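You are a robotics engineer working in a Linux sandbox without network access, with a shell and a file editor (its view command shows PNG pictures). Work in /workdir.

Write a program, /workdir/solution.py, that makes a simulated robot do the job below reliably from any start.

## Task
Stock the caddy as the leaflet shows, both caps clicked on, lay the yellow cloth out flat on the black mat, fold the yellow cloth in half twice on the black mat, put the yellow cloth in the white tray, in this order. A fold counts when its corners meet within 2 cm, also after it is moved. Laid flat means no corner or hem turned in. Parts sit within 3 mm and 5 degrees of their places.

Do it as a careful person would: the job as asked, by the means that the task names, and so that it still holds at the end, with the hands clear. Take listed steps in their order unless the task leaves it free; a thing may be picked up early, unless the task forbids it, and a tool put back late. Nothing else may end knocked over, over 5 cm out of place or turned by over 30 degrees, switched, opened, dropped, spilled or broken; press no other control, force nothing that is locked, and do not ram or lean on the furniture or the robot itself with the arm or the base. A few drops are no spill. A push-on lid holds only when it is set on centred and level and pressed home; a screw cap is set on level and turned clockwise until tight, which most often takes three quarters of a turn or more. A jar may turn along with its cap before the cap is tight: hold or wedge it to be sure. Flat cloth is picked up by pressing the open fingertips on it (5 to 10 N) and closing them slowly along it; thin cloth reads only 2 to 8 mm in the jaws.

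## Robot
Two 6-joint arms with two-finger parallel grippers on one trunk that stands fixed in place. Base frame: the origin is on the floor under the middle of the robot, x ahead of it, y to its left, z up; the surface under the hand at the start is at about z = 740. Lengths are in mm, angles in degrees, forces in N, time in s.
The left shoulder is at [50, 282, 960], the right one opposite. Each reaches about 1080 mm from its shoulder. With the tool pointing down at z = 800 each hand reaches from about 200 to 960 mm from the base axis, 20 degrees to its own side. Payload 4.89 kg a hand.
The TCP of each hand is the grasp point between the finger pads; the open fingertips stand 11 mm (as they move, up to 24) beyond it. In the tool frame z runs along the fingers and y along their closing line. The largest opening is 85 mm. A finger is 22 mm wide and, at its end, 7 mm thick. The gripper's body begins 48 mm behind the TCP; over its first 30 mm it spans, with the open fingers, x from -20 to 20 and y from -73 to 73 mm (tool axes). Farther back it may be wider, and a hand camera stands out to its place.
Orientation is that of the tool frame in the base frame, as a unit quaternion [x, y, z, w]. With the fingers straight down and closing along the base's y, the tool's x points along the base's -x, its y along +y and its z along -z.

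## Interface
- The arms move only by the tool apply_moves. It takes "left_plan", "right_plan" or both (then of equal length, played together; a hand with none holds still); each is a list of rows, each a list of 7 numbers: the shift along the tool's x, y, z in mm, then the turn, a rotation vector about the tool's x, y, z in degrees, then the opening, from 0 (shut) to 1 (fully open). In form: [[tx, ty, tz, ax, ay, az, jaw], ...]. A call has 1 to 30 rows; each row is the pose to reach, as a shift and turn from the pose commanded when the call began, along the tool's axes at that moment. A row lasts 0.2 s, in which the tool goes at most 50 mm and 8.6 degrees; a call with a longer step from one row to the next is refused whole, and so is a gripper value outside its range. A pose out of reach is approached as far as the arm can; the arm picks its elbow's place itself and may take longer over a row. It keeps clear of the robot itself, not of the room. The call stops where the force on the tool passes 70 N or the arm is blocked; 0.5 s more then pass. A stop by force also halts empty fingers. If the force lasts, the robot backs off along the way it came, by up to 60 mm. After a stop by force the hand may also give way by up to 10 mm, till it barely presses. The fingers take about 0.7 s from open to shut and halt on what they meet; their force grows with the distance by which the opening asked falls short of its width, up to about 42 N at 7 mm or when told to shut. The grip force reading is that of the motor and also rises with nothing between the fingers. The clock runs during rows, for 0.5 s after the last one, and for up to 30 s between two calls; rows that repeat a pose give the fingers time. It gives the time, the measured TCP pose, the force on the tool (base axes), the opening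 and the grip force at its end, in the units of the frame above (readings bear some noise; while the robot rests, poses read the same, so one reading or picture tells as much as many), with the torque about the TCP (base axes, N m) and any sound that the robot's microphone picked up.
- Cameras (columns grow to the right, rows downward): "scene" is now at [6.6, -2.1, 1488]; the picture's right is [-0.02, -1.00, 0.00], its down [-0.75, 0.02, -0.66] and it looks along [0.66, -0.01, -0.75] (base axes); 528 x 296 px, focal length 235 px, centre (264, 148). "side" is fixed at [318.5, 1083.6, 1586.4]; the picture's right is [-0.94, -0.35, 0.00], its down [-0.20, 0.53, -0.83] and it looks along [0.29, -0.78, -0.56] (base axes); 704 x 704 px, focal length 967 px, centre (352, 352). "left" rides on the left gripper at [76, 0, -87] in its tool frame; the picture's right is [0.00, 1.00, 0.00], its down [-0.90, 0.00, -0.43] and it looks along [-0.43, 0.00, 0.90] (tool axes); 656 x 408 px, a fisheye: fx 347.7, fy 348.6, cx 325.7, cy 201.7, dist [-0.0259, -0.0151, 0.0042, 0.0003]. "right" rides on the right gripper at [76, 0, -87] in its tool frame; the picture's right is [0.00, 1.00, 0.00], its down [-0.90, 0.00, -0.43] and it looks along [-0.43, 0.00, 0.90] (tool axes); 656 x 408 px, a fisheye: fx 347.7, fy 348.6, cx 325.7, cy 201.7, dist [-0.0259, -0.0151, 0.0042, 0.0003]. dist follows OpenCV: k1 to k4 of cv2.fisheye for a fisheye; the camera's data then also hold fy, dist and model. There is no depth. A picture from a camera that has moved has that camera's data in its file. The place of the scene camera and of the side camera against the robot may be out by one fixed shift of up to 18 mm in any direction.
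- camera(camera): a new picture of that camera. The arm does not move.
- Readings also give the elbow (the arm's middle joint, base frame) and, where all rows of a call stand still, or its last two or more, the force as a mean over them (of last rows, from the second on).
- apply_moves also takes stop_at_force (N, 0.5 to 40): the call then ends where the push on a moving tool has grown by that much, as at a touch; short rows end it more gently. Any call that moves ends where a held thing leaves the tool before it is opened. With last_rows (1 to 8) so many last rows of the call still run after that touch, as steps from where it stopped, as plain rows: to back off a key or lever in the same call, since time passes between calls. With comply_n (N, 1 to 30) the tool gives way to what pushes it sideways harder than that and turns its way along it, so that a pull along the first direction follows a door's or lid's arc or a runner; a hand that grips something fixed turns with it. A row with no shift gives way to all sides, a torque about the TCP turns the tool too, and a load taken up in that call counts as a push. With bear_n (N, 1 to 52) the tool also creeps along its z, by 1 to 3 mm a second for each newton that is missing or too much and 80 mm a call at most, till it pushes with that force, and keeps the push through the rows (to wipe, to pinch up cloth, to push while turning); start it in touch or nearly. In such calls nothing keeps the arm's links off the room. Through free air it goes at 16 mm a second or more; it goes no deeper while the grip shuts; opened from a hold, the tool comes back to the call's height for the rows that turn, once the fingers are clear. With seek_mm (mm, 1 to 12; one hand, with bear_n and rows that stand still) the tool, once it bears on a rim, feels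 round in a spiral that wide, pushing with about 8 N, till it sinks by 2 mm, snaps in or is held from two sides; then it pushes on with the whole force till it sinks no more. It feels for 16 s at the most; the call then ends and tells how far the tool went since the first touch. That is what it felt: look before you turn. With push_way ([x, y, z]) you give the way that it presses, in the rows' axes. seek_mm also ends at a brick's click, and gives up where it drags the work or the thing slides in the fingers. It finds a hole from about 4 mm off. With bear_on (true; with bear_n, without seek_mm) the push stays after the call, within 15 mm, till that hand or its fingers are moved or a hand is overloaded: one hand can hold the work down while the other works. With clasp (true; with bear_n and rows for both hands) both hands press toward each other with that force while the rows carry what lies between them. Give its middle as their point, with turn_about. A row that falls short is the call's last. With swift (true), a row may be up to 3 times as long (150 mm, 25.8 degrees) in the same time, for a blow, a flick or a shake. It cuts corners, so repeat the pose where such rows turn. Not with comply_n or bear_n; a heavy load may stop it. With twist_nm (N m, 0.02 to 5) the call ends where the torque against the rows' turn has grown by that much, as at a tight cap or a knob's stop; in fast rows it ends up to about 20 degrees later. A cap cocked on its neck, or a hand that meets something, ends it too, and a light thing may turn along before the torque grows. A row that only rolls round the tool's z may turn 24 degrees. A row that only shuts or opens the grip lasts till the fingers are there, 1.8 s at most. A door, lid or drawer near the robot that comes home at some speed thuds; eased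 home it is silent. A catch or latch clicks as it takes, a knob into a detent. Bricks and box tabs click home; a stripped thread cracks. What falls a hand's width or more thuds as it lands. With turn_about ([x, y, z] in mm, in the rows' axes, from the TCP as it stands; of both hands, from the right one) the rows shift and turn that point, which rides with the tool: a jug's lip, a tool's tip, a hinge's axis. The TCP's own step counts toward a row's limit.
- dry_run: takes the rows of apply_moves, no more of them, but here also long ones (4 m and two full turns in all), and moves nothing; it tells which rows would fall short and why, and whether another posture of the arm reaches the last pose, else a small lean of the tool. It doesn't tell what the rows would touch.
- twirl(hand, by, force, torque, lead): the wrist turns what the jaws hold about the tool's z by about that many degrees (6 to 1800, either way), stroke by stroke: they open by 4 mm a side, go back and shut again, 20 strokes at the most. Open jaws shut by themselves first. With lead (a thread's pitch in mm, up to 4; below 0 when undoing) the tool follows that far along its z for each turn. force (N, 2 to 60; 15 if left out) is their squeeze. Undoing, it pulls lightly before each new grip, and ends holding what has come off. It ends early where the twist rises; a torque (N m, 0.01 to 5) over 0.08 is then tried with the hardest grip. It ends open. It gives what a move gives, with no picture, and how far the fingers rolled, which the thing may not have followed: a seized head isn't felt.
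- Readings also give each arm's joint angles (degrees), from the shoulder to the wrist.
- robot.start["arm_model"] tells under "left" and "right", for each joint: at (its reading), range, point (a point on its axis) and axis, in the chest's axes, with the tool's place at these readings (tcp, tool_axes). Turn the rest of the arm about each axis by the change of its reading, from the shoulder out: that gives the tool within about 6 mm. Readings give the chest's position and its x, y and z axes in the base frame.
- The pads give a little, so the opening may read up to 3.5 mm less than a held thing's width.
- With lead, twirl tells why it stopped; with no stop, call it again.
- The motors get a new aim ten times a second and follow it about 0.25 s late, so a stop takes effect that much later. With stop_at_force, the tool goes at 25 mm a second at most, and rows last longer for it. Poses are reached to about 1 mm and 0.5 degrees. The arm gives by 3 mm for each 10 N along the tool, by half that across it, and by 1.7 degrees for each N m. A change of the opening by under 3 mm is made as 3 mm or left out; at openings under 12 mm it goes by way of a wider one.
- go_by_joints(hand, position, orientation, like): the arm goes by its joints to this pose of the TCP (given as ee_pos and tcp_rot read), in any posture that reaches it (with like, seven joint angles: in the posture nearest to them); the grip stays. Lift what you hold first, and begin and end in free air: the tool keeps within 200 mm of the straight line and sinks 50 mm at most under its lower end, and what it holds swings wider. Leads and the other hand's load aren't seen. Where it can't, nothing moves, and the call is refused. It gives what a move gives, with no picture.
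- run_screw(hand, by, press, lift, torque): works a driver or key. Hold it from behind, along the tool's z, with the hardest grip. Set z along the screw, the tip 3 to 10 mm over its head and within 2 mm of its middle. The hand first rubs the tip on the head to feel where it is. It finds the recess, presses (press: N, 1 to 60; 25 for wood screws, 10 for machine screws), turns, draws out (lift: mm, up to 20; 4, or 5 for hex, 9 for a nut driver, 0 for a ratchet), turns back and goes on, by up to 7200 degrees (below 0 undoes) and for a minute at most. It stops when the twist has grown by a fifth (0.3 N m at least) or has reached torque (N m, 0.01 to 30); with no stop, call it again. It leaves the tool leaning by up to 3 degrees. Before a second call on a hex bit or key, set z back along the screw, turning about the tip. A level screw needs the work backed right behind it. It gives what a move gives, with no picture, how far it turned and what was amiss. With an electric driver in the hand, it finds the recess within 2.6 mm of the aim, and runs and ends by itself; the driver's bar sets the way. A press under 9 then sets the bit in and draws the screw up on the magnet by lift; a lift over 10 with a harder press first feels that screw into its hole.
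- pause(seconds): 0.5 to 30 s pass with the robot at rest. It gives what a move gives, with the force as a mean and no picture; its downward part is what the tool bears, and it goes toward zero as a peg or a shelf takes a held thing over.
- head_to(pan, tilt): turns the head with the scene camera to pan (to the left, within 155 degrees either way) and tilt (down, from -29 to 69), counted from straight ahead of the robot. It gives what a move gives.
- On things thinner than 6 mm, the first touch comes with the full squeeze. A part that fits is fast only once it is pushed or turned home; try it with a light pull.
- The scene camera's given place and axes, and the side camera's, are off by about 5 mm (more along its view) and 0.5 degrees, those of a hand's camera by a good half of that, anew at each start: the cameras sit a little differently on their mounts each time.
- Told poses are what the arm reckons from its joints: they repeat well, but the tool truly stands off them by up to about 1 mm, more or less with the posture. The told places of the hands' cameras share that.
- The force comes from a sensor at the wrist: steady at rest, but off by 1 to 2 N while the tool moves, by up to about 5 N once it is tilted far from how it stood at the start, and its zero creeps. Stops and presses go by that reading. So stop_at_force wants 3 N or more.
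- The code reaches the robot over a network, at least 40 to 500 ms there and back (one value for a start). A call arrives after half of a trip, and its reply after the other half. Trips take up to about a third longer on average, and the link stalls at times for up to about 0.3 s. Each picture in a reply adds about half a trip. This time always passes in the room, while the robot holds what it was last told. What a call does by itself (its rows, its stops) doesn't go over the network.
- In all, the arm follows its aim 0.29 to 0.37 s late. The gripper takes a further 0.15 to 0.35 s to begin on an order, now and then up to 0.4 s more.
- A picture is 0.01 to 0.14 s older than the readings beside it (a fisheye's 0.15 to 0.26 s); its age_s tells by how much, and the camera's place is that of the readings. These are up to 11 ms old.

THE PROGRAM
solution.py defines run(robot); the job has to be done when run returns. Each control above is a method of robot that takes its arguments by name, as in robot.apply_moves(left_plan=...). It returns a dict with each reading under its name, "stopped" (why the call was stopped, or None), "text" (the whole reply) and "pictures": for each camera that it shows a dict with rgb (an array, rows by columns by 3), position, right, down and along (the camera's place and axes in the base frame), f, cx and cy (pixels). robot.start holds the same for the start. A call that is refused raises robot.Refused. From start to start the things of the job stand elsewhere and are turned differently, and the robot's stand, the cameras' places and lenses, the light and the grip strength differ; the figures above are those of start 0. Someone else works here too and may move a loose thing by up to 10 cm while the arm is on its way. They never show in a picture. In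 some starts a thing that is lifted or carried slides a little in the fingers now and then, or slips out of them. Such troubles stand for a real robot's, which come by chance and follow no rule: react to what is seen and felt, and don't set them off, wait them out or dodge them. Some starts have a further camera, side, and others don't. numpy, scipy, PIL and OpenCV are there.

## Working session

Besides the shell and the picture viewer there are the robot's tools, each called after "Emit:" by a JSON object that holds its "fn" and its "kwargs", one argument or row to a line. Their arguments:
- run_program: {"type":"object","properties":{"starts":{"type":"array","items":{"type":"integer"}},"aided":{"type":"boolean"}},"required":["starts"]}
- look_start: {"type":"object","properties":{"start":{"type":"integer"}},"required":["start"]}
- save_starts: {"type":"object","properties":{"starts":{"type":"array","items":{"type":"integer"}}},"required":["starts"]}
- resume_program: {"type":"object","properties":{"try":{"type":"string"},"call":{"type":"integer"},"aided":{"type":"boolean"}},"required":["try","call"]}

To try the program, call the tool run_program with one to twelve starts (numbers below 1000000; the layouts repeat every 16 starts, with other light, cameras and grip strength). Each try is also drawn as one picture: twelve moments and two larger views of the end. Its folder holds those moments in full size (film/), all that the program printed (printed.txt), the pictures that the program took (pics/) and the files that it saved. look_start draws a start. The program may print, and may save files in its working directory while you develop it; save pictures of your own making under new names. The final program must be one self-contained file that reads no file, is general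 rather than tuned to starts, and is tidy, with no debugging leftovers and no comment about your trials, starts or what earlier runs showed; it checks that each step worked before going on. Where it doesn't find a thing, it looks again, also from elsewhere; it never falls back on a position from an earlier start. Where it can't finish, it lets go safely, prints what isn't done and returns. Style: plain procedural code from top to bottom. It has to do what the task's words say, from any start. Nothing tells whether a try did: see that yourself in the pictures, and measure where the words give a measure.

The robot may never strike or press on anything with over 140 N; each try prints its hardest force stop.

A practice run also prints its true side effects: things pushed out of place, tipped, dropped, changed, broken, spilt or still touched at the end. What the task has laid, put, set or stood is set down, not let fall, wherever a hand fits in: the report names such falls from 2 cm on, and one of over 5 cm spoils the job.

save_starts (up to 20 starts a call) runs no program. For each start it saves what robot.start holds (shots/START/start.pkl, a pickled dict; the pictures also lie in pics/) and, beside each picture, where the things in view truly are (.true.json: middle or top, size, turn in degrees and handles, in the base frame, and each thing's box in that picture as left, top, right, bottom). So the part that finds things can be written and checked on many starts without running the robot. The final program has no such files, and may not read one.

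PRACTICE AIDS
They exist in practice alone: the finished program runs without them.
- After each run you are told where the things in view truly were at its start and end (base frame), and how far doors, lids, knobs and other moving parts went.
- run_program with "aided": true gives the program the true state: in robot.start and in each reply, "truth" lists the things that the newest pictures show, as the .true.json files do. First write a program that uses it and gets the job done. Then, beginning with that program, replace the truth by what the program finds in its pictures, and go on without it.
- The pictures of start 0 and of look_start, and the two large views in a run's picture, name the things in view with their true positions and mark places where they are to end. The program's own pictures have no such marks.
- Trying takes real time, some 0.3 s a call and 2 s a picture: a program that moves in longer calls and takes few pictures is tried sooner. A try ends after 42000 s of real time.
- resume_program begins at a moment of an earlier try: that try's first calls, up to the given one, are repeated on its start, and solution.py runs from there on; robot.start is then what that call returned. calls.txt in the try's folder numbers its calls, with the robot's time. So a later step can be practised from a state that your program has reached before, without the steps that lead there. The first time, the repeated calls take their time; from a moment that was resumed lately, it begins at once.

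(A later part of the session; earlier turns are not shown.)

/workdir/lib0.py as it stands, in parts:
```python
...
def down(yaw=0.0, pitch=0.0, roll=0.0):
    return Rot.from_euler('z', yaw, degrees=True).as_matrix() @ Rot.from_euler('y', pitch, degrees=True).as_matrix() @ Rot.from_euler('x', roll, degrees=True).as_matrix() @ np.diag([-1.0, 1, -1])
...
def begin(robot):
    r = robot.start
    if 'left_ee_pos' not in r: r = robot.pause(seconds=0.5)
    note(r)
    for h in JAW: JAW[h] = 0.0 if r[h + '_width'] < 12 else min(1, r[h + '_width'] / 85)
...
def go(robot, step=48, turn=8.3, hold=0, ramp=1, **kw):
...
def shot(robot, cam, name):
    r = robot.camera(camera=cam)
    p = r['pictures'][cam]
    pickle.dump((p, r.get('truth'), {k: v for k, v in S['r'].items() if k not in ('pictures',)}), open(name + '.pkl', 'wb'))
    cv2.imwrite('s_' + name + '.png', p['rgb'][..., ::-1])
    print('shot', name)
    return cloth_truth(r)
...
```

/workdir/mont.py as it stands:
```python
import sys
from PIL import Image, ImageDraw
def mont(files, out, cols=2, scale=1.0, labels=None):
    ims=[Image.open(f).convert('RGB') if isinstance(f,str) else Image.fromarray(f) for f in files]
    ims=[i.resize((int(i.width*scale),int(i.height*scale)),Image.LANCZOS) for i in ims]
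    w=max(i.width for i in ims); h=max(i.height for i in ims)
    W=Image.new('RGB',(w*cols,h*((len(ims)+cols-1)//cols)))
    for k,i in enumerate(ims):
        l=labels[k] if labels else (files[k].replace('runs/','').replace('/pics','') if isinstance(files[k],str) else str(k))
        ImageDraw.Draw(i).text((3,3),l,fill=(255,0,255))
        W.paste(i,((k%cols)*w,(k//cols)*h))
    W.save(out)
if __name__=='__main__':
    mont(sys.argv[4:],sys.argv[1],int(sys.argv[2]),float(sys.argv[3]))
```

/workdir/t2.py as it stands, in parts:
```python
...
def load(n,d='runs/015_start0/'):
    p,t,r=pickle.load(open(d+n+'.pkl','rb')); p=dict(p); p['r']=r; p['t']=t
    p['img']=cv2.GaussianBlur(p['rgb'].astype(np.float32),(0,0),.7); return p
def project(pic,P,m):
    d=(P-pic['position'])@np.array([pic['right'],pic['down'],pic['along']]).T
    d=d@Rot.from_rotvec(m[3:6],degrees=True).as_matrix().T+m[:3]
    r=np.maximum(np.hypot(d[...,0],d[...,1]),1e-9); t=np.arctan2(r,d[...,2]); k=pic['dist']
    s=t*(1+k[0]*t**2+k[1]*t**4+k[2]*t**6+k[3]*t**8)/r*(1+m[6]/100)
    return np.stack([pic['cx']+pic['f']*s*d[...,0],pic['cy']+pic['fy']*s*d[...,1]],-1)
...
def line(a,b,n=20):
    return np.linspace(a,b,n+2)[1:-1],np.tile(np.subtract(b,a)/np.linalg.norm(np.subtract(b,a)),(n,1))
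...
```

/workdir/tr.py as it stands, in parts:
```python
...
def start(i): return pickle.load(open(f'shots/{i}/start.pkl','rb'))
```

View /workdir/v/m.png

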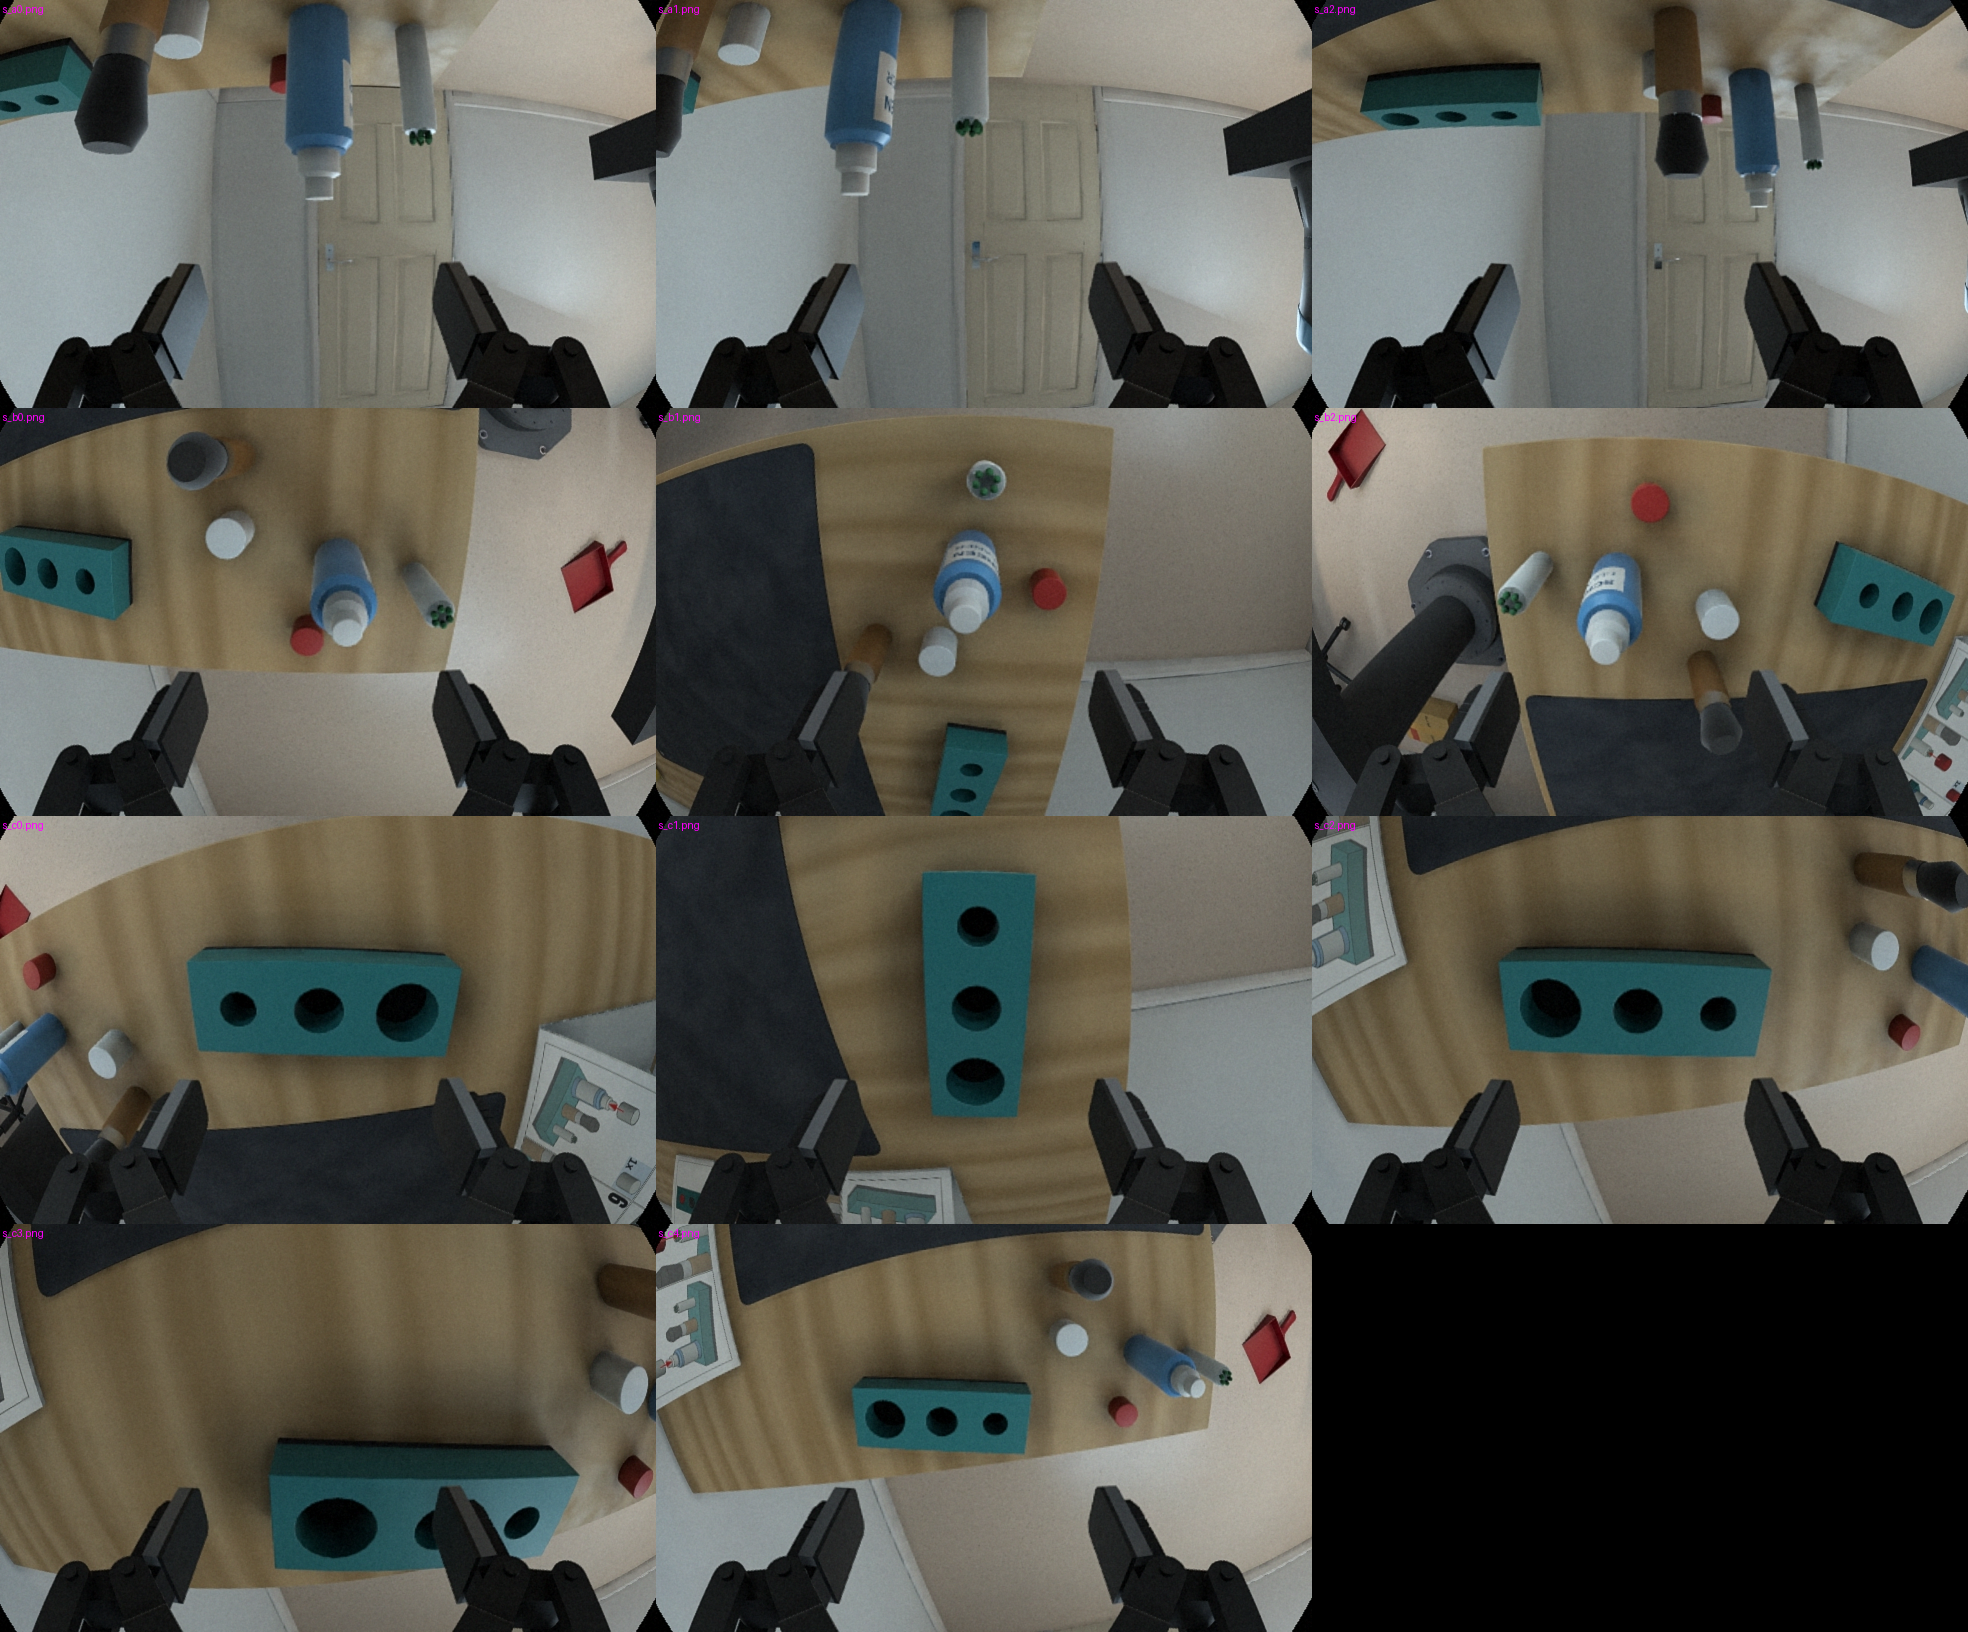

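```bash
cd /workdir && cat > t3.py <<'E'
from t2 import *
m=np.load('m0.npy')
ims=[]
D='runs/016_start0/'
for n,c in (('a0',(548,345)),('a1',(493,355)),('a2',(615,269)),('a1',(620,320))):
    v=load(n,D); d=np.array(c)-v['position'][:2]; d/=np.linalg.norm(d); e=np.array([d[1],-d[0],0]); print(v['position'])
    U,Z=np.meshgrid(np.arange(-22,22,.1),np.arange(108,-4,-.1))
    uv=project(v,np.array([*c,740])+U[...,None]*e+Z[...,None]*[0,0,1],m).astype(np.float32)
    im=cv2.remap(v['rgb'],uv[...,0],uv[...,1],cv2.INTER_CUBIC); im=np.clip(im*1.4,0,255).astype(np.uint8)
    for z in range(0,106,2):
        y=int((108-z)*10); cv2.line(im,(0,y),(440 if z%10==0 else 20,y),(255,0,0) ,1)
        if z%10==0: cv2.putText(im,str(z),(22,y),0,.5,(255,0,0))
    for u in range(-20,21,5): cv2.line(im,(220+u*10,0),(220+u*10,1120),(255,255,0),1)
    ims.append(im)
mont(ims,'v/m.png',4,1)
E
python3 t3.py
```

```text
[545.9 176.4 862.1]
[487.9 186.8 862.3]
[637.9 101.7 862.9]
[487.9 186.8 862.3]
```

View /workdir/v/m.png

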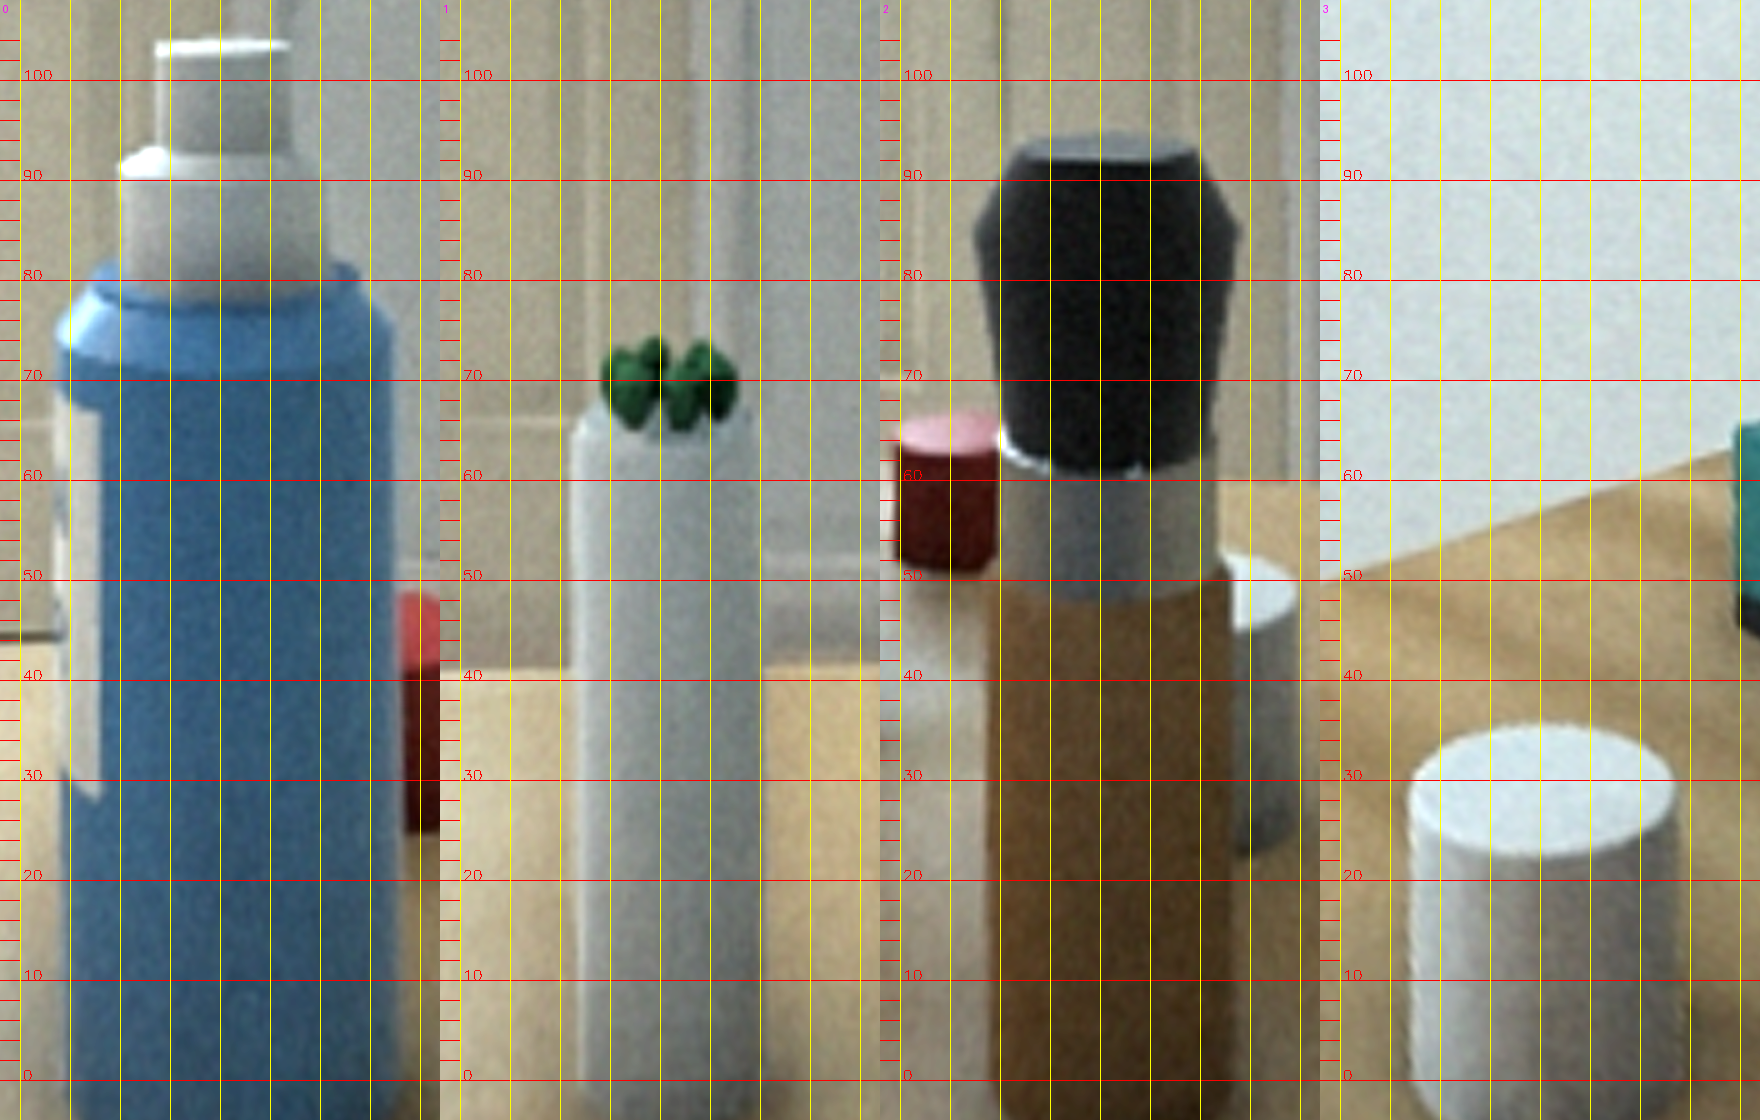

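```bash
cd /workdir && ls runs/016_start0/ runs/016_start0/pics | head -60; cat runs/016_start0/pics/$(ls runs/016_start0/pics | grep json | tail -1) | head -c 900; df -h /workdir; du -sh runs; nproc; free -g
cat lib0.py > solution.py && cat >> solution.py <<'E'
def cam_at(c, yaw, pitch):
    R = down(yaw, pitch); return (np.array(c) - R @ [76, 0, -87], R, 1)
def run(robot):
    import builtins; builtins.print = lambda *a, **k: None
    begin(robot)
    T = {t['name']: t for t in robot.start['truth']}
    def see(name):
        shot(robot, 'left', name)
        T.update({t['name']: t for t in pickle.load(open(name + '.pkl', 'rb'))[1]})
    for n, (c, y, p) in enumerate([([470, 400, 1100], 90, 20), ([740, 400, 1100], 90, 20), ([600, 200, 1100], 90, 5)]):
        go(robot, left=cam_at(c, y, p), hold=2); see('a%d' % n)
    c = T['cleaning caddy']; cc = np.array(c['centre'][:2])
    for n, y in enumerate((90, -90)):
        go(robot, left=([*cc, 875], down(y), 1), hold=2); see('b%d' % n)
    for n, name in enumerate(['screen spray', 'dusting brush', 'swab tube', 'spray cap', 'swab tube top']):
        go(robot, left=([*T[name]['centre'][:2], 885], down(-80 + 40 * n), .7), hold=2); see('c%d' % n)
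E
```

```text
runs/016_start0/:
a0.pkl
a1.pkl
a2.pkl
b0.pkl
b1.pkl
b2.pkl
c0.pkl
c1.pkl
c2.pkl
c3.pkl
c4.pkl
calls.txt
film
film.png
pics
printed.txt
s_a0.png
s_a1.png
s_a2.png
s_b0.png
s_b1.png
s_b2.png
s_c0.png
s_c1.png
s_c2.png
s_c3.png
s_c4.png
solution.py

runs/016_start0/pics:
000_left.json
000_left.png
000_right.json
000_right.png
000_scene.json
000_scene.png
000_side.json
000_side.png
004_left.json
004_left.png
006_left.json
006_left.png
009_left.json
009_left.png
013_left.json
013_left.png
015_left.json
015_left.png
018_left.json
018_left.png
020_left.json
020_left.png
023_left.json
023_left.png
025_left.json
025_left.png
028_left.json
028_left.png
030_left.json
{"position": [685.5, 257.9, 1037.4], "right": [-0.9854, 0.1703, 0.0044], "down": [0.1555, 0.8884, 0.432], "along": [0.0696, 0.4264, -0.9019], "f": 347.7, "cx": 325.7, "cy": 201.7, "fy": 348.6, "dist": [-0.0259, -0.0151, 0.0042, 0.0003], "model": "fisheye", "age_s": 0.236}Filesystem      Size  Used Avail Use% Mounted on
/dev/vda        252G  1.7G   80G   3% /
250M	runs
2
               total        used        free      shared  buff/cache   available
Mem:               3           0           3           0           0           3
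Swap:              0           0           0
```

Emit:
{"fn": "run_program", "kwargs": {
  "starts": [17,18,19,20,21,22,24,25,27,28,30,31],
  "aided": true
}}

```text
start 17: the program ran to its end; ended at 35 s after 20 calls; force stops 0; side effects: none; picture: runs/017_start17/film.png
truly, at the start (base frame, mm): cleaning caddy middle [785.0, 301.0, 756.0], turned 97.0 degrees; screen spray middle [609.0, 378.0, 792.0], turned -163.0 degrees; dusting brush middle [498.0, 273.0, 787.0], turned -13.0 degrees; swab tube middle [697.0, 299.0, 773.0], turned -139.0 degrees; spray cap middle [516.0, 366.0, 754.0], turned -176.0 degrees; swab tube top middle [608.0, 277.0, 750.0], turned -98.0 degrees; yellow cloth middle [972.0, -387.0, 757.0], its own corners [[955.0, -403.0, 741.0], [1066.0, -358.0, 741.0], [1033.0, -310.0, 741.0], [826.0, -426.0, 741.0]], 32% lying open; black mat top [704.0, -37.0, 742.0], turned -88.0 degrees; white tray top [649.0, -404.0, 744.0], turned -88.0 degrees; white tray middle [649.0, -404.0, 752.0], turned -88.0 degrees; battery packet middle [606.0, -586.0, 748.0], turned 5.0 degrees; bit packet middle [726.0, -581.0, 748.0], turned -2.0 degrees
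truly, at the end (base frame, mm): cleaning caddy middle [785.0, 301.0, 756.0], turned 97.0 degrees; screen spray middle [609.0, 378.0, 792.0], turned -163.0 degrees; dusting brush middle [498.0, 273.0, 787.0], turned -13.0 degrees; swab tube middle [697.0, 299.0, 773.0], turned -139.0 degrees; spray cap middle [516.0, 366.0, 754.0], turned -176.0 degrees; swab tube top middle [608.0, 277.0, 750.0], turned -98.0 degrees; yellow cloth middle [972.0, -387.0, 757.0], its own corners [[955.0, -403.0, 741.0], [1066.0, -358.0, 741.0], [1033.0, -310.0, 741.0], [826.0, -426.0, 741.0]], 32% lying open; black mat top [704.0, -37.0, 742.0], turned -88.0 degrees; white tray top [649.0, -404.0, 744.0], turned -88.0 degrees; white tray middle [649.0, -404.0, 752.0], turned -88.0 degrees; battery packet middle [606.0, -586.0, 748.0], turned 5.0 degrees; bit packet middle [726.0, -581.0, 748.0], turned -2.0 degrees

start 18: the program ran to its end; ended at 34 s after 20 calls; force stops 0; side effects: none; picture: runs/017_start18/film.png
truly, at the start (base frame, mm): cleaning caddy middle [677.0, 258.0, 758.0], turned 86.0 degrees; screen spray middle [513.0, 321.0, 792.0], turned 173.0 degrees; dusting brush middle [488.0, 430.0, 787.0], turned -172.0 degrees; swab tube middle [534.0, 393.0, 773.0], turned 75.0 degrees; spray cap middle [438.0, 427.0, 754.0], turned 144.0 degrees; swab tube top middle [859.0, 337.0, 750.0], turned -33.0 degrees; yellow cloth middle [823.0, -295.0, 760.0], its own corners [[805.0, -305.0, 741.0], [910.0, -273.0, 742.0], [814.0, -351.0, 761.0], [718.0, -346.0, 741.0]], 20% lying open; black mat top [618.0, -2.0, 742.0], turned -94.0 degrees; white tray top [523.0, -361.0, 744.0], turned -94.0 degrees; pick tin middle [676.0, -552.0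, 748.0], turned -94.0 degrees; white tray middle [523.0, -361.0, 752.0], turned -94.0 degrees; bit packet middle [581.0, -545.0, 748.0], turned -8.0 degrees; leaflet middle [969.0, 24.0, 873.0], turned -94.0 degrees; battery packet middle [461.0, -537.0, 748.0], turned -1.0 degrees; teal kit box inner wall middle [547.0, -667.0, 741.0], turned to -0.0 degrees (shut 90.0, open 0.0)
truly, at the end (base frame, mm): cleaning caddy middle [677.0, 258.0, 758.0], turned 86.0 degrees; screen spray middle [513.0, 321.0, 792.0], turned 173.0 degrees; dusting brush middle [488.0, 430.0, 787.0], turned -172.0 degrees; swab tube middle [534.0, 393.0, 773.0], turned 75.0 degrees; spray cap middle [438.0, 427.0, 754.0], turned 144.0 degrees; swab tube top middle [859.0, 337.0, 750.0], turned -33.0 degrees; yellow cloth middle [823.0, -295.0, 760.0], its own corners [[805.0, -305.0, 741.0], [910.0, -273.0, 742.0], [814.0, -351.0, 761.0], [718.0, -346.0, 741.0]], 20% lying open; black mat top [618.0, -2.0, 742.0], turned -94.0 degrees; white tray top [523.0, -361.0, 744.0], turned -94.0 degrees; leaflet middle [969.0, 24.0, 873.0], turned -94.0 degrees; pick tin middle [676.0, -552.0, 748.0], turned -94.0 degrees; white tray middle [523.0, -361.0, 752.0], turned -94.0 degrees; bit packet middle [581.0, -545.0, 748.0], turned -8.0 degrees; battery packet middle [461.0, -537.0, 748.0], turned -1.0 degrees; teal kit box inner wall middle [547.0, -667.0, 741.0], turned to -0.0 degrees (shut 90.0, open 0.0)
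truly, parts that move: teal kit box inner wall turns from 90 (shut) to 0 (open) degrees: -0 at the start, -0 to -0 on the way, -0 at the end

start 19: the program ran to its end; ended at 26 s after 20 calls; force stops 0; side effects: none; picture: runs/017_start19/film.png
truly, at the start (base frame, mm): cleaning caddy middle [652.0, 300.0, 757.0], turned -166.0 degrees; screen spray middle [610.0, 388.0, 792.0], turned 44.0 degrees; dusting brush middle [839.0, 375.0, 787.0], turned -45.0 degrees; swab tube middle [518.0, 348.0, 773.0], turned -36.0 degrees; spray cap middle [454.0, 295.0, 754.0], turned -43.0 degrees; swab tube top middle [647.0, 449.0, 750.0], turned 175.0 degrees; yellow cloth middle [899.0, -352.0, 759.0], its own corners [[884.0, -367.0, 741.0], [1001.0, -331.0, 742.0], [897.0, -388.0, 775.0], [792.0, -400.0, 741.0]], 21% lying open; black mat top [683.0, 35.0, 742.0], turned -83.0 degrees; white tray top [658.0, -336.0, 744.0], turned -83.0 degrees; white tray middle [658.0, -336.0, 752.0], turned -83.0 degrees; battery packet middle [630.0, -520.0, 748.0], turned 10.0 degrees; bit packet middle [749.0, -506.0, 748.0], turned 3.0 degrees; leaflet middle [1022.0, 154.0, 873.0], turned -81.0 degrees; pick tin middle [843.0, -494.0, 748.0], turned -83.0 degrees
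truly, at the end (base frame, mm): cleaning caddy middle [652.0, 300.0, 757.0], turned -166.0 degrees; screen spray middle [610.0, 388.0, 792.0], turned 44.0 degrees; dusting brush middle [839.0, 375.0, 787.0], turned -45.0 degrees; swab tube middle [518.0, 348.0, 773.0], turned -36.0 degrees; spray cap middle [454.0, 295.0, 754.0], turned -43.0 degrees; swab tube top middle [647.0, 449.0, 750.0], turned 175.0 degrees; yellow cloth middle [899.0, -352.0, 759.0], its own corners [[884.0, -367.0, 741.0], [1001.0, -331.0, 742.0], [897.0, -388.0, 775.0], [792.0, -400.0, 741.0]], 21% lying open; black mat top [683.0, 35.0, 742.0], turned -83.0 degrees; white tray top [658.0, -336.0, 744.0], turned -83.0 degrees; white tray middle [658.0, -336.0, 752.0], turned -83.0 degrees; battery packet middle [630.0, -520.0, 748.0], turned 10.0 degrees; bit packet middle [749.0, -506.0, 748.0], turned 3.0 degrees; pick tin middle [843.0, -494.0, 748.0], turned -83.0 degrees

start 20: the program ran to its end; ended at 27 s after 20 calls; force stops 0; side effects: none; picture: runs/017_start20/film.png
truly, at the start (base frame, mm): cleaning caddy middle [605.0, 376.0, 756.0], turned -113.0 degrees; screen spray middle [434.0, 412.0, 792.0], turned 98.0 degrees; dusting brush middle [440.0, 339.0, 787.0], turned 55.0 degrees; swab tube middle [496.0, 359.0, 773.0], turned -36.0 degrees; spray cap middle [350.0, 437.0, 754.0], turned -151.0 degrees; swab tube top middle [504.0, 408.0, 750.0], turned -60.0 degrees; yellow cloth middle [838.0, -318.0, 760.0], its own corners [[835.0, -335.0, 741.0], [942.0, -280.0, 742.0], [858.0, -372.0, 768.0], [723.0, -353.0, 741.0]], 22% lying open; black mat top [584.0, 41.0, 742.0], turned -86.0 degrees; white tray top [540.0, -329.0, 744.0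], turned -86.0 degrees; white tray middle [540.0, -329.0, 752.0], turned -86.0 degrees; pick tin middle [717.0, -496.0, 748.0], turned -86.0 degrees; bit packet middle [622.0, -503.0, 748.0], turned 0.0 degrees; battery packet middle [503.0, -512.0, 748.0], turned 7.0 degrees; leaflet middle [937.0, 81.0, 873.0], turned -85.0 degrees; teal kit box inner wall middle [606.0, -628.0, 741.0], turned to -0.0 degrees (shut 90.0, open 0.0)
truly, at the end (base frame, mm): cleaning caddy middle [605.0, 376.0, 756.0], turned -113.0 degrees; screen spray middle [434.0, 412.0, 792.0], turned 98.0 degrees; dusting brush middle [440.0, 339.0, 787.0], turned 55.0 degrees; swab tube middle [496.0, 359.0, 773.0], turned -36.0 degrees; spray cap middle [350.0, 437.0, 754.0], turned -151.0 degrees; swab tube top middle [504.0, 408.0, 750.0], turned -60.0 degrees; yellow cloth middle [838.0, -318.0, 760.0], its own corners [[835.0, -335.0, 741.0], [942.0, -280.0, 742.0], [858.0, -372.0, 768.0], [723.0, -353.0, 741.0]], 22% lying open; black mat top [584.0, 41.0, 742.0], turned -86.0 degrees; white tray top [540.0, -329.0, 744.0], turned -86.0 degrees; white tray middle [540.0, -329.0, 752.0], turned -86.0 degrees; pick tin middle [717.0, -496.0, 748.0], turned -86.0 degrees; bit packet middle [622.0, -503.0, 748.0], turned 0.0 degrees; battery packet middle [503.0, -512.0, 748.0], turned 7.0 degrees; teal kit box inner wall middle [606.0, -628.0, 741.0], turned to -0.0 degrees (shut 90.0, open 0.0)
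truly, parts that move: teal kit box inner wall turns from 90 (shut) to 0 (open) degrees: -0 at the start, -0 to -0 on the way, -0 at the end

start 21: the program ran to its end; ended at 30 s after 20 calls; force stops 0; side effects: none; picture: runs/017_start21/film.png
truly, at the start (base frame, mm): cleaning caddy middle [638.0, 447.0, 756.0], turned -91.0 degrees; screen spray middle [776.0, 437.0, 792.0], turned -93.0 degrees; dusting brush middle [450.0, 435.0, 787.0], turned 81.0 degrees; swab tube middle [708.0, 440.0, 773.0], turned 35.0 degrees; spray cap middle [514.0, 379.0, 754.0], turned -151.0 degrees; swab tube top middle [737.0, 530.0, 750.0], turned 170.0 degrees; yellow cloth middle [933.0, -240.0, 761.0], its own corners [[910.0, -261.0, 741.0], [1008.0, -211.0, 742.0], [933.0, -291.0, 778.0], [852.0, -307.0, 741.0]], 20% lying open; black mat top [654.0, 117.0, 742.0], turned -87.0 degrees; white tray top [606.0, -252.0, 744.0], turned -87.0 degrees; white tray middle [606.0, -252.0, 752.0], turned -87.0 degrees; battery packet middle [567.0, -434.0, 748.0], turned 6.0 degrees; bit packet middle [687.0, -427.0, 748.0], turned -1.0 degrees; pick tin middle [782.0, -421.0, 748.0], turned -87.0 degrees
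truly, at the end (base frame, mm): cleaning caddy middle [638.0, 447.0, 756.0], turned -91.0 degrees; screen spray middle [776.0, 437.0, 792.0], turned -93.0 degrees; dusting brush middle [450.0, 435.0, 787.0], turned 81.0 degrees; swab tube middle [708.0, 440.0, 773.0], turned 35.0 degrees; spray cap middle [514.0, 379.0, 754.0], turned -151.0 degrees; swab tube top middle [737.0, 530.0, 750.0], turned 170.0 degrees; yellow cloth middle [933.0, -240.0, 761.0], its own corners [[910.0, -261.0, 741.0], [1008.0, -211.0, 742.0], [933.0, -291.0, 778.0], [852.0, -307.0, 741.0]], 20% lying open; black mat top [654.0, 117.0, 742.0], turned -87.0 degrees; white tray top [606.0, -252.0, 744.0], turned -87.0 degrees; white tray middle [606.0, -252.0, 752.0], turned -87.0 degrees; battery packet middle [567.0, -434.0, 748.0], turned 6.0 degrees; bit packet middle [687.0, -427.0, 748.0], turned -1.0 degrees; leaflet middle [1001.0, 186.0, 873.0], turned -85.0 degrees; pick tin middle [782.0, -421.0, 748.0], turned -87.0 degrees

start 22: the program ran to its end; ended at 25 s after 20 calls; force stops 0; side effects: none; picture: runs/017_start22/film.png
truly, at the start (base frame, mm): cleaning caddy middle [575.0, 273.0, 758.0], turned 92.0 degrees; screen spray middle [444.0, 349.0, 792.0], turned -5.0 degrees; dusting brush middle [384.0, 336.0, 787.0], turned -24.0 degrees; swab tube middle [483.0, 403.0, 773.0], turned 154.0 degrees; spray cap middle [559.0, 406.0, 754.0], turned 136.0 degrees; swab tube top middle [789.0, 355.0, 750.0], turned 104.0 degrees; yellow cloth middle [755.0, -411.0, 769.0], its own corners [[744.0, -405.0, 741.0], [828.0, -366.0, 744.0], [693.0, -391.0, 748.0], [647.0, -396.0, 742.0]], 20% lying open; black mat top [558.0, -3.0, 742.0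], turned -97.0 degrees; white tray top [445.0, -357.0, 744.0], turned -97.0 degrees; white tray middle [445.0, -357.0, 752.0], turned -97.0 degrees; pick tin middle [587.0, -555.0, 748.0], turned -97.0 degrees; bit packet middle [493.0, -544.0, 748.0], turned -11.0 degrees; leaflet middle [912.0, -9.0, 873.0], turned -99.0 degrees; battery packet middle [374.0, -529.0, 748.0], turned -4.0 degrees
truly, at the end (base frame, mm): cleaning caddy middle [575.0, 273.0, 758.0], turned 92.0 degrees; screen spray middle [444.0, 349.0, 792.0], turned -5.0 degrees; dusting brush middle [384.0, 336.0, 787.0], turned -24.0 degrees; swab tube middle [483.0, 403.0, 773.0], turned 154.0 degrees; spray cap middle [559.0, 406.0, 754.0], turned 136.0 degrees; swab tube top middle [789.0, 355.0, 750.0], turned 104.0 degrees; yellow cloth middle [755.0, -411.0, 769.0], its own corners [[744.0, -405.0, 741.0], [828.0, -366.0, 744.0], [693.0, -391.0, 748.0], [647.0, -396.0, 742.0]], 20% lying open; black mat top [558.0, -3.0, 742.0], turned -97.0 degrees; white tray top [445.0, -357.0, 744.0], turned -97.0 degrees; white tray middle [445.0, -357.0, 752.0], turned -97.0 degrees; pick tin middle [587.0, -555.0, 748.0], turned -97.0 degrees; bit packet middle [493.0, -544.0, 748.0], turned -11.0 degrees; leaflet middle [912.0, -9.0, 873.0], turned -99.0 degrees; battery packet middle [374.0, -529.0, 748.0], turned -4.0 degrees

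start 24: the program ran to its end; ended at 27 s after 20 calls; force stops 0; side effects: none; picture: runs/017_start24/film.png
truly, at the start (base frame, mm): cleaning caddy middle [664.0, 370.0, 758.0], turned -174.0 degrees; screen spray middle [504.0, 373.0, 792.0], turned -68.0 degrees; dusting brush middle [439.0, 490.0, 787.0], turned -144.0 degrees; swab tube middle [437.0, 438.0, 773.0], turned 3.0 degrees; spray cap middle [390.0, 396.0, 754.0], turned 176.0 degrees; swab tube top middle [689.0, 496.0, 750.0], turned -33.0 degrees; yellow cloth middle [835.0, -195.0, 763.0], its own corners [[826.0, -211.0, 741.0], [935.0, -186.0, 741.0], [865.0, -206.0, 800.0], [724.0, -208.0, 741.0]], 22% lying open; black mat top [595.0, 105.0, 742.0], turned -84.0 degrees; white tray top [563.0, -265.0, 744.0], turned -84.0 degrees; white tray middle [563.0, -265.0, 752.0], turned -84.0 degrees; pick tin middle [745.0, -428.0, 748.0], turned -84.0 degrees; bit packet middle [650.0, -437.0, 748.0], turned 2.0 degrees; battery packet middle [531.0, -449.0, 748.0], turned 9.0 degrees; teal kit box inner wall middle [638.0, -563.0, 741.0], turned to -0.0 degrees (shut 90.0, open 0.0); teal kit box wall top middle [641.0, -592.0, 741.0], turned to -0.0 degrees (shut 90.0, open 0.0); teal kit box left front ear middle [771.0, -608.0, 741.0], turned to -0.0 degrees (shut 90.0, open 0.0)
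truly, at the end (base frame, mm): cleaning caddy middle [664.0, 370.0, 758.0], turned -174.0 degrees; screen spray middle [504.0, 373.0, 792.0], turned -68.0 degrees; dusting brush middle [439.0, 490.0, 787.0], turned -144.0 degrees; swab tube middle [437.0, 438.0, 773.0], turned 3.0 degrees; spray cap middle [390.0, 396.0, 754.0], turned 176.0 degrees; swab tube top middle [689.0, 496.0, 750.0], turned -33.0 degrees; yellow cloth middle [835.0, -195.0, 763.0], its own corners [[826.0, -211.0, 741.0], [935.0, -186.0, 741.0], [865.0, -206.0, 800.0], [724.0, -208.0, 741.0]], 22% lying open; black mat top [595.0, 105.0, 742.0], turned -84.0 degrees; white tray top [563.0, -265.0, 744.0], turned -84.0 degrees; white tray middle [563.0, -265.0, 752.0], turned -84.0 degrees; pick tin middle [745.0, -428.0, 748.0], turned -84.0 degrees; bit packet middle [650.0, -437.0, 748.0], turned 2.0 degrees; battery packet middle [531.0, -449.0, 748.0], turned 9.0 degrees; teal kit box inner wall middle [638.0, -563.0, 741.0], turned to -0.0 degrees (shut 90.0, open 0.0); teal kit box wall top middle [641.0, -592.0, 741.0], turned to -0.0 degrees (shut 90.0, open 0.0); leaflet middle [951.0, 165.0, 873.0], turned -83.0 degrees
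truly, parts that move: teal kit box inner wall turns from 90 (shut) to 0 (open) degrees: -0 at the start, -0 to -0 on the way, -0 at the end; teal kit box wall top turns from 90 (shut) to 0 (open) degrees: -0 at the start, -0 to -0 on the way, -0 at the end; teal kit box left front ear turns from 90 (shut) to 0 (open) degrees: -0 at the start, -0 to -0 on the way, -0 at the end

start 25: the program ran to its end; ended at 29 s after 20 calls; force stops 0; side effects: none; picture: runs/017_start25/film.png
truly, at the start (base frame, mm): cleaning caddy middle [606.0, 279.0, 756.0], turned -42.0 degrees; screen spray middle [373.0, 345.0, 792.0], turned 1.0 degrees; dusting brush middle [487.0, 252.0, 787.0], turned 44.0 degrees; swab tube middle [698.0, 179.0, 773.0], turned 6.0 degrees; spray cap middle [400.0, 204.0, 754.0], turned -92.0 degrees; swab tube top middle [405.0, 256.0, 750.0], turned -113.0 degrees; yellow cloth middle [755.0, -367.0, 760.0], its own corners [[737.0, -380.0, 741.0], [836.0, -323.0, 742.0], [739.0, -433.0, 755.0], [671.0, -440.0, 743.0]], 19% lying open; black mat top [556.0, -87.0, 742.0], turned -88.0 degrees; white tray top [498.0, -454.0, 744.0], turned -88.0 degrees; white tray middle [498.0, -454.0, 752.0], turned -88.0 degrees; leaflet middle [917.0, -17.0, 873.0], turned -88.0 degrees; battery packet middle [454.0, -635.0, 748.0], turned 5.0 degrees
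truly, at the end (base frame, mm): cleaning caddy middle [606.0, 279.0, 756.0], turned -42.0 degrees; screen spray middle [373.0, 345.0, 792.0], turned 1.0 degrees; dusting brush middle [487.0, 252.0, 787.0], turned 44.0 degrees; swab tube middle [698.0, 179.0, 773.0], turned 6.0 degrees; spray cap middle [400.0, 204.0, 754.0], turned -92.0 degrees; swab tube top middle [405.0, 256.0, 750.0], turned -113.0 degrees; yellow cloth middle [755.0, -367.0, 760.0], its own corners [[737.0, -380.0, 741.0], [836.0, -323.0, 742.0], [739.0, -433.0, 755.0], [671.0, -440.0, 743.0]], 19% lying open; black mat top [556.0, -87.0, 742.0], turned -88.0 degrees; white tray top [498.0, -454.0, 744.0], turned -88.0 degrees; white tray middle [498.0, -454.0, 752.0], turned -88.0 degrees; battery packet middle [454.0, -635.0, 748.0], turned 5.0 degrees

start 27: the program ran to its end; ended at 33 s after 20 calls; force stops 0; side effects: none; picture: runs/017_start27/film.png
truly, at the start (base frame, mm): cleaning caddy middle [624.0, 347.0, 758.0], turned -39.0 degrees; screen spray middle [757.0, 410.0, 792.0], turned 102.0 degrees; dusting brush middle [837.0, 482.0, 787.0], turned 87.0 degrees; swab tube middle [496.0, 387.0, 773.0], turned -35.0 degrees; spray cap middle [579.0, 457.0, 754.0], turned 111.0 degrees; swab tube top middle [524.0, 451.0, 750.0], turned 31.0 degrees; yellow cloth middle [916.0, -341.0, 761.0], its own corners [[905.0, -341.0, 741.0], [1033.0, -357.0, 742.0], [865.0, -395.0, 768.0], [814.0, -316.0, 741.0]], 22% lying open; black mat top [692.0, 84.0, 742.0], turned -90.0 degrees; white tray top [624.0, -281.0, 744.0], turned -90.0 degrees; white tray middle [624.0, -281.0, 752.0], turned -90.0 degrees; battery packet middle [575.0, -462.0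, 748.0], turned 3.0 degrees; bit packet middle [695.0, -461.0, 748.0], turned -4.0 degrees; pick tin middle [790.0, -460.0, 748.0], turned -90.0 degrees; teal kit box inner wall middle [671.0, -585.0, 741.0], turned to -0.0 degrees (shut 90.0, open 0.0); teal kit box wall top middle [671.0, -614.0, 741.0], turned to -0.0 degrees (shut 90.0, open 0.0)
truly, at the end (base frame, mm): cleaning caddy middle [624.0, 347.0, 758.0], turned -39.0 degrees; screen spray middle [757.0, 410.0, 792.0], turned 102.0 degrees; dusting brush middle [837.0, 482.0, 787.0], turned 87.0 degrees; swab tube middle [496.0, 387.0, 773.0], turned -35.0 degrees; spray cap middle [579.0, 457.0, 754.0], turned 111.0 degrees; swab tube top middle [524.0, 451.0, 750.0], turned 31.0 degrees; yellow cloth middle [916.0, -341.0, 761.0], its own corners [[905.0, -341.0, 741.0], [1033.0, -357.0, 742.0], [865.0, -395.0, 768.0], [814.0, -316.0, 741.0]], 22% lying open; black mat top [692.0, 84.0, 742.0], turned -90.0 degrees; white tray top [624.0, -281.0, 744.0], turned -90.0 degrees; white tray middle [624.0, -281.0, 752.0], turned -90.0 degrees; battery packet middle [575.0, -462.0, 748.0], turned 3.0 degrees; bit packet middle [695.0, -461.0, 748.0], turned -4.0 degrees; pick tin middle [790.0, -460.0, 748.0], turned -90.0 degrees; teal kit box inner wall middle [671.0, -585.0, 741.0], turned to -0.0 degrees (shut 90.0, open 0.0); teal kit box wall top middle [671.0, -614.0, 741.0], turned to -0.0 degrees (shut 90.0, open 0.0)
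truly, parts that move: teal kit box inner wall turns from 90 (shut) to 0 (open) degrees: -0 at the start, -0 to -0 on the way, -0 at the end; teal kit box wall top turns from 90 (shut) to 0 (open) degrees: -0 at the start, -0 to -0 on the way, -0 at the end

start 28: the program ran to its end; ended at 31 s after 20 calls; force stops 0; side effects: none; picture: runs/017_start28/film.png
truly, at the start (base frame, mm): cleaning caddy middle [772.0, 423.0, 756.0], turned -150.0 degrees; screen spray middle [655.0, 368.0, 792.0], turned -106.0 degrees; dusting brush middle [443.0, 408.0, 787.0], turned 29.0 degrees; swab tube middle [428.0, 331.0, 773.0], turned -173.0 degrees; spray cap middle [544.0, 409.0, 754.0], turned -91.0 degrees; swab tube top middle [552.0, 459.0, 750.0], turned 160.0 degrees; yellow cloth middle [827.0, -258.0, 762.0], its own corners [[810.0, -275.0, 741.0], [918.0, -250.0, 742.0], [744.0, -300.0, 756.0], [725.0, -297.0, 741.0]], 17% lying open; black mat top [621.0, 53.0, 742.0], turned -87.0 degrees; white tray top [568.0, -315.0, 744.0], turned -87.0 degrees; white tray middle [568.0, -315.0, 752.0], turned -87.0 degrees; bit packet middle [647.0, -491.0, 748.0], turned -1.0 degrees; pick tin middle [742.0, -487.0, 748.0], turned -87.0 degrees; battery packet middle [527.0, -497.0, 748.0], turned 6.0 degrees
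truly, at the end (base frame, mm): cleaning caddy middle [772.0, 423.0, 756.0], turned -150.0 degrees; screen spray middle [655.0, 368.0, 792.0], turned -106.0 degrees; dusting brush middle [443.0, 408.0, 787.0], turned 29.0 degrees; swab tube middle [428.0, 331.0, 773.0], turned -173.0 degrees; spray cap middle [544.0, 409.0, 754.0], turned -91.0 degrees; swab tube top middle [552.0, 459.0, 750.0], turned 160.0 degrees; yellow cloth middle [827.0, -258.0, 762.0], its own corners [[810.0, -275.0, 741.0], [918.0, -250.0, 742.0], [744.0, -300.0, 756.0], [725.0, -297.0, 741.0]], 17% lying open; black mat top [621.0, 53.0, 742.0], turned -87.0 degrees; white tray top [568.0, -315.0, 744.0], turned -87.0 degrees; white tray middle [568.0, -315.0, 752.0], turned -87.0 degrees; bit packet middle [647.0, -491.0, 748.0], turned -1.0 degrees; pick tin middle [742.0, -487.0, 748.0], turned -87.0 degrees; battery packet middle [527.0, -497.0, 748.0], turned 6.0 degrees

start 30: the program ran to its end; ended at 36 s after 20 calls; force stops 0; side effects: none; picture: runs/017_start30/film.png
truly, at the start (base frame, mm): cleaning caddy middle [775.0, 217.0, 757.0], turned 93.0 degrees; screen spray middle [610.0, 330.0, 792.0], turned 144.0 degrees; dusting brush middle [677.0, 277.0, 787.0], turned -35.0 degrees; swab tube middle [703.0, 333.0, 773.0], turned -41.0 degrees; spray cap middle [567.0, 251.0, 754.0], turned 165.0 degrees; swab tube top middle [557.0, 370.0, 750.0], turned 129.0 degrees; yellow cloth middle [826.0, -423.0, 762.0], its own corners [[796.0, -440.0, 744.0], [894.0, -421.0, 742.0], [773.0, -426.0, 756.0], [731.0, -474.0, 741.0]], 23% lying open; black mat top [674.0, -55.0, 742.0], turned -97.0 degrees; white tray top [562.0, -409.0,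 744.0], turned -97.0 degrees; white tray middle [562.0, -409.0, 752.0], turned -97.0 degrees; battery packet middle [491.0, -582.0, 748.0], turned -4.0 degrees; bit packet middle [610.0, -596.0, 748.0], turned -11.0 degrees
truly, at the end (base frame, mm): cleaning caddy middle [775.0, 217.0, 757.0], turned 93.0 degrees; screen spray middle [610.0, 330.0, 792.0], turned 144.0 degrees; dusting brush middle [677.0, 277.0, 787.0], turned -35.0 degrees; swab tube middle [703.0, 333.0, 773.0], turned -41.0 degrees; spray cap middle [567.0, 251.0, 754.0], turned 165.0 degrees; swab tube top middle [557.0, 370.0, 750.0], turned 129.0 degrees; yellow cloth middle [826.0, -423.0, 762.0], its own corners [[796.0, -440.0, 744.0], [894.0, -421.0, 742.0], [773.0, -426.0, 756.0], [731.0, -474.0, 741.0]], 23% lying open; black mat top [674.0, -55.0, 742.0], turned -97.0 degrees; white tray top [562.0, -409.0, 744.0], turned -97.0 degrees; white tray middle [562.0, -409.0, 752.0], turned -97.0 degrees; battery packet middle [491.0, -582.0, 748.0], turned -4.0 degrees; bit packet middle [610.0, -596.0, 748.0], turned -11.0 degrees

start 31: the program ran to its end; ended at 31 s after 20 calls; force stops 0; side effects: none; picture: runs/017_start31/film.png
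truly, at the start (base frame, mm): cleaning caddy middle [550.0, 444.0, 756.0], turned -81.0 degrees; screen spray middle [352.0, 342.0, 792.0], turned -21.0 degrees; dusting brush middle [625.0, 437.0, 787.0], turned -32.0 degrees; swab tube middle [418.0, 347.0, 773.0], turned 76.0 degrees; spray cap middle [478.0, 422.0, 754.0], turned 66.0 degrees; swab tube top middle [388.0, 451.0, 750.0], turned -26.0 degrees; yellow cloth middle [877.0, -245.0, 762.0], its own corners [[864.0, -262.0, 742.0], [975.0, -243.0, 742.0], [850.0, -294.0, 756.0], [776.0, -287.0, 741.0]], 19% lying open; black mat top [599.0, 79.0, 742.0], turned -84.0 degrees; white tray top [567.0, -291.0, 744.0], turned -84.0 degrees; white tray middle [567.0, -291.0, 752.0], turned -84.0 degrees; bit packet middle [655.0, -463.0, 748.0], turned 2.0 degrees; pick tin middle [749.0, -453.0, 748.0], turned -84.0 degrees; battery packet middle [535.0, -475.0, 748.0], turned 9.0 degrees; leaflet middle [942.0, 180.0, 873.0], turned -82.0 degrees
truly, at the end (base frame, mm): cleaning caddy middle [550.0, 444.0, 756.0], turned -81.0 degrees; screen spray middle [352.0, 342.0, 792.0], turned -21.0 degrees; dusting brush middle [625.0, 437.0, 787.0], turned -32.0 degrees; swab tube middle [418.0, 347.0, 773.0], turned 76.0 degrees; spray cap middle [478.0, 422.0, 754.0], turned 66.0 degrees; swab tube top middle [388.0, 451.0, 750.0], turned -26.0 degrees; yellow cloth middle [877.0, -245.0, 762.0], its own corners [[864.0, -262.0, 742.0], [975.0, -243.0, 742.0], [850.0, -294.0, 756.0], [776.0, -287.0, 741.0]], 19% lying open; black mat top [599.0, 79.0, 742.0], turned -84.0 degrees; white tray top [567.0, -291.0, 744.0], turned -84.0 degrees; white tray middle [567.0, -291.0, 752.0], turned -84.0 degrees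; bit packet middle [655.0, -463.0, 748.0], turned 2.0 degrees; pick tin middle [749.0, -453.0, 748.0], turned -84.0 degrees; battery packet middle [535.0, -475.0, 748.0], turned 9.0 degrees
```

```bash
cd /workdir && python3 mont.py v/m.png 4 0.7 runs/017_start*/s_a2.png runs/017_start*/s_c1.png
```

```text
(no output)
```

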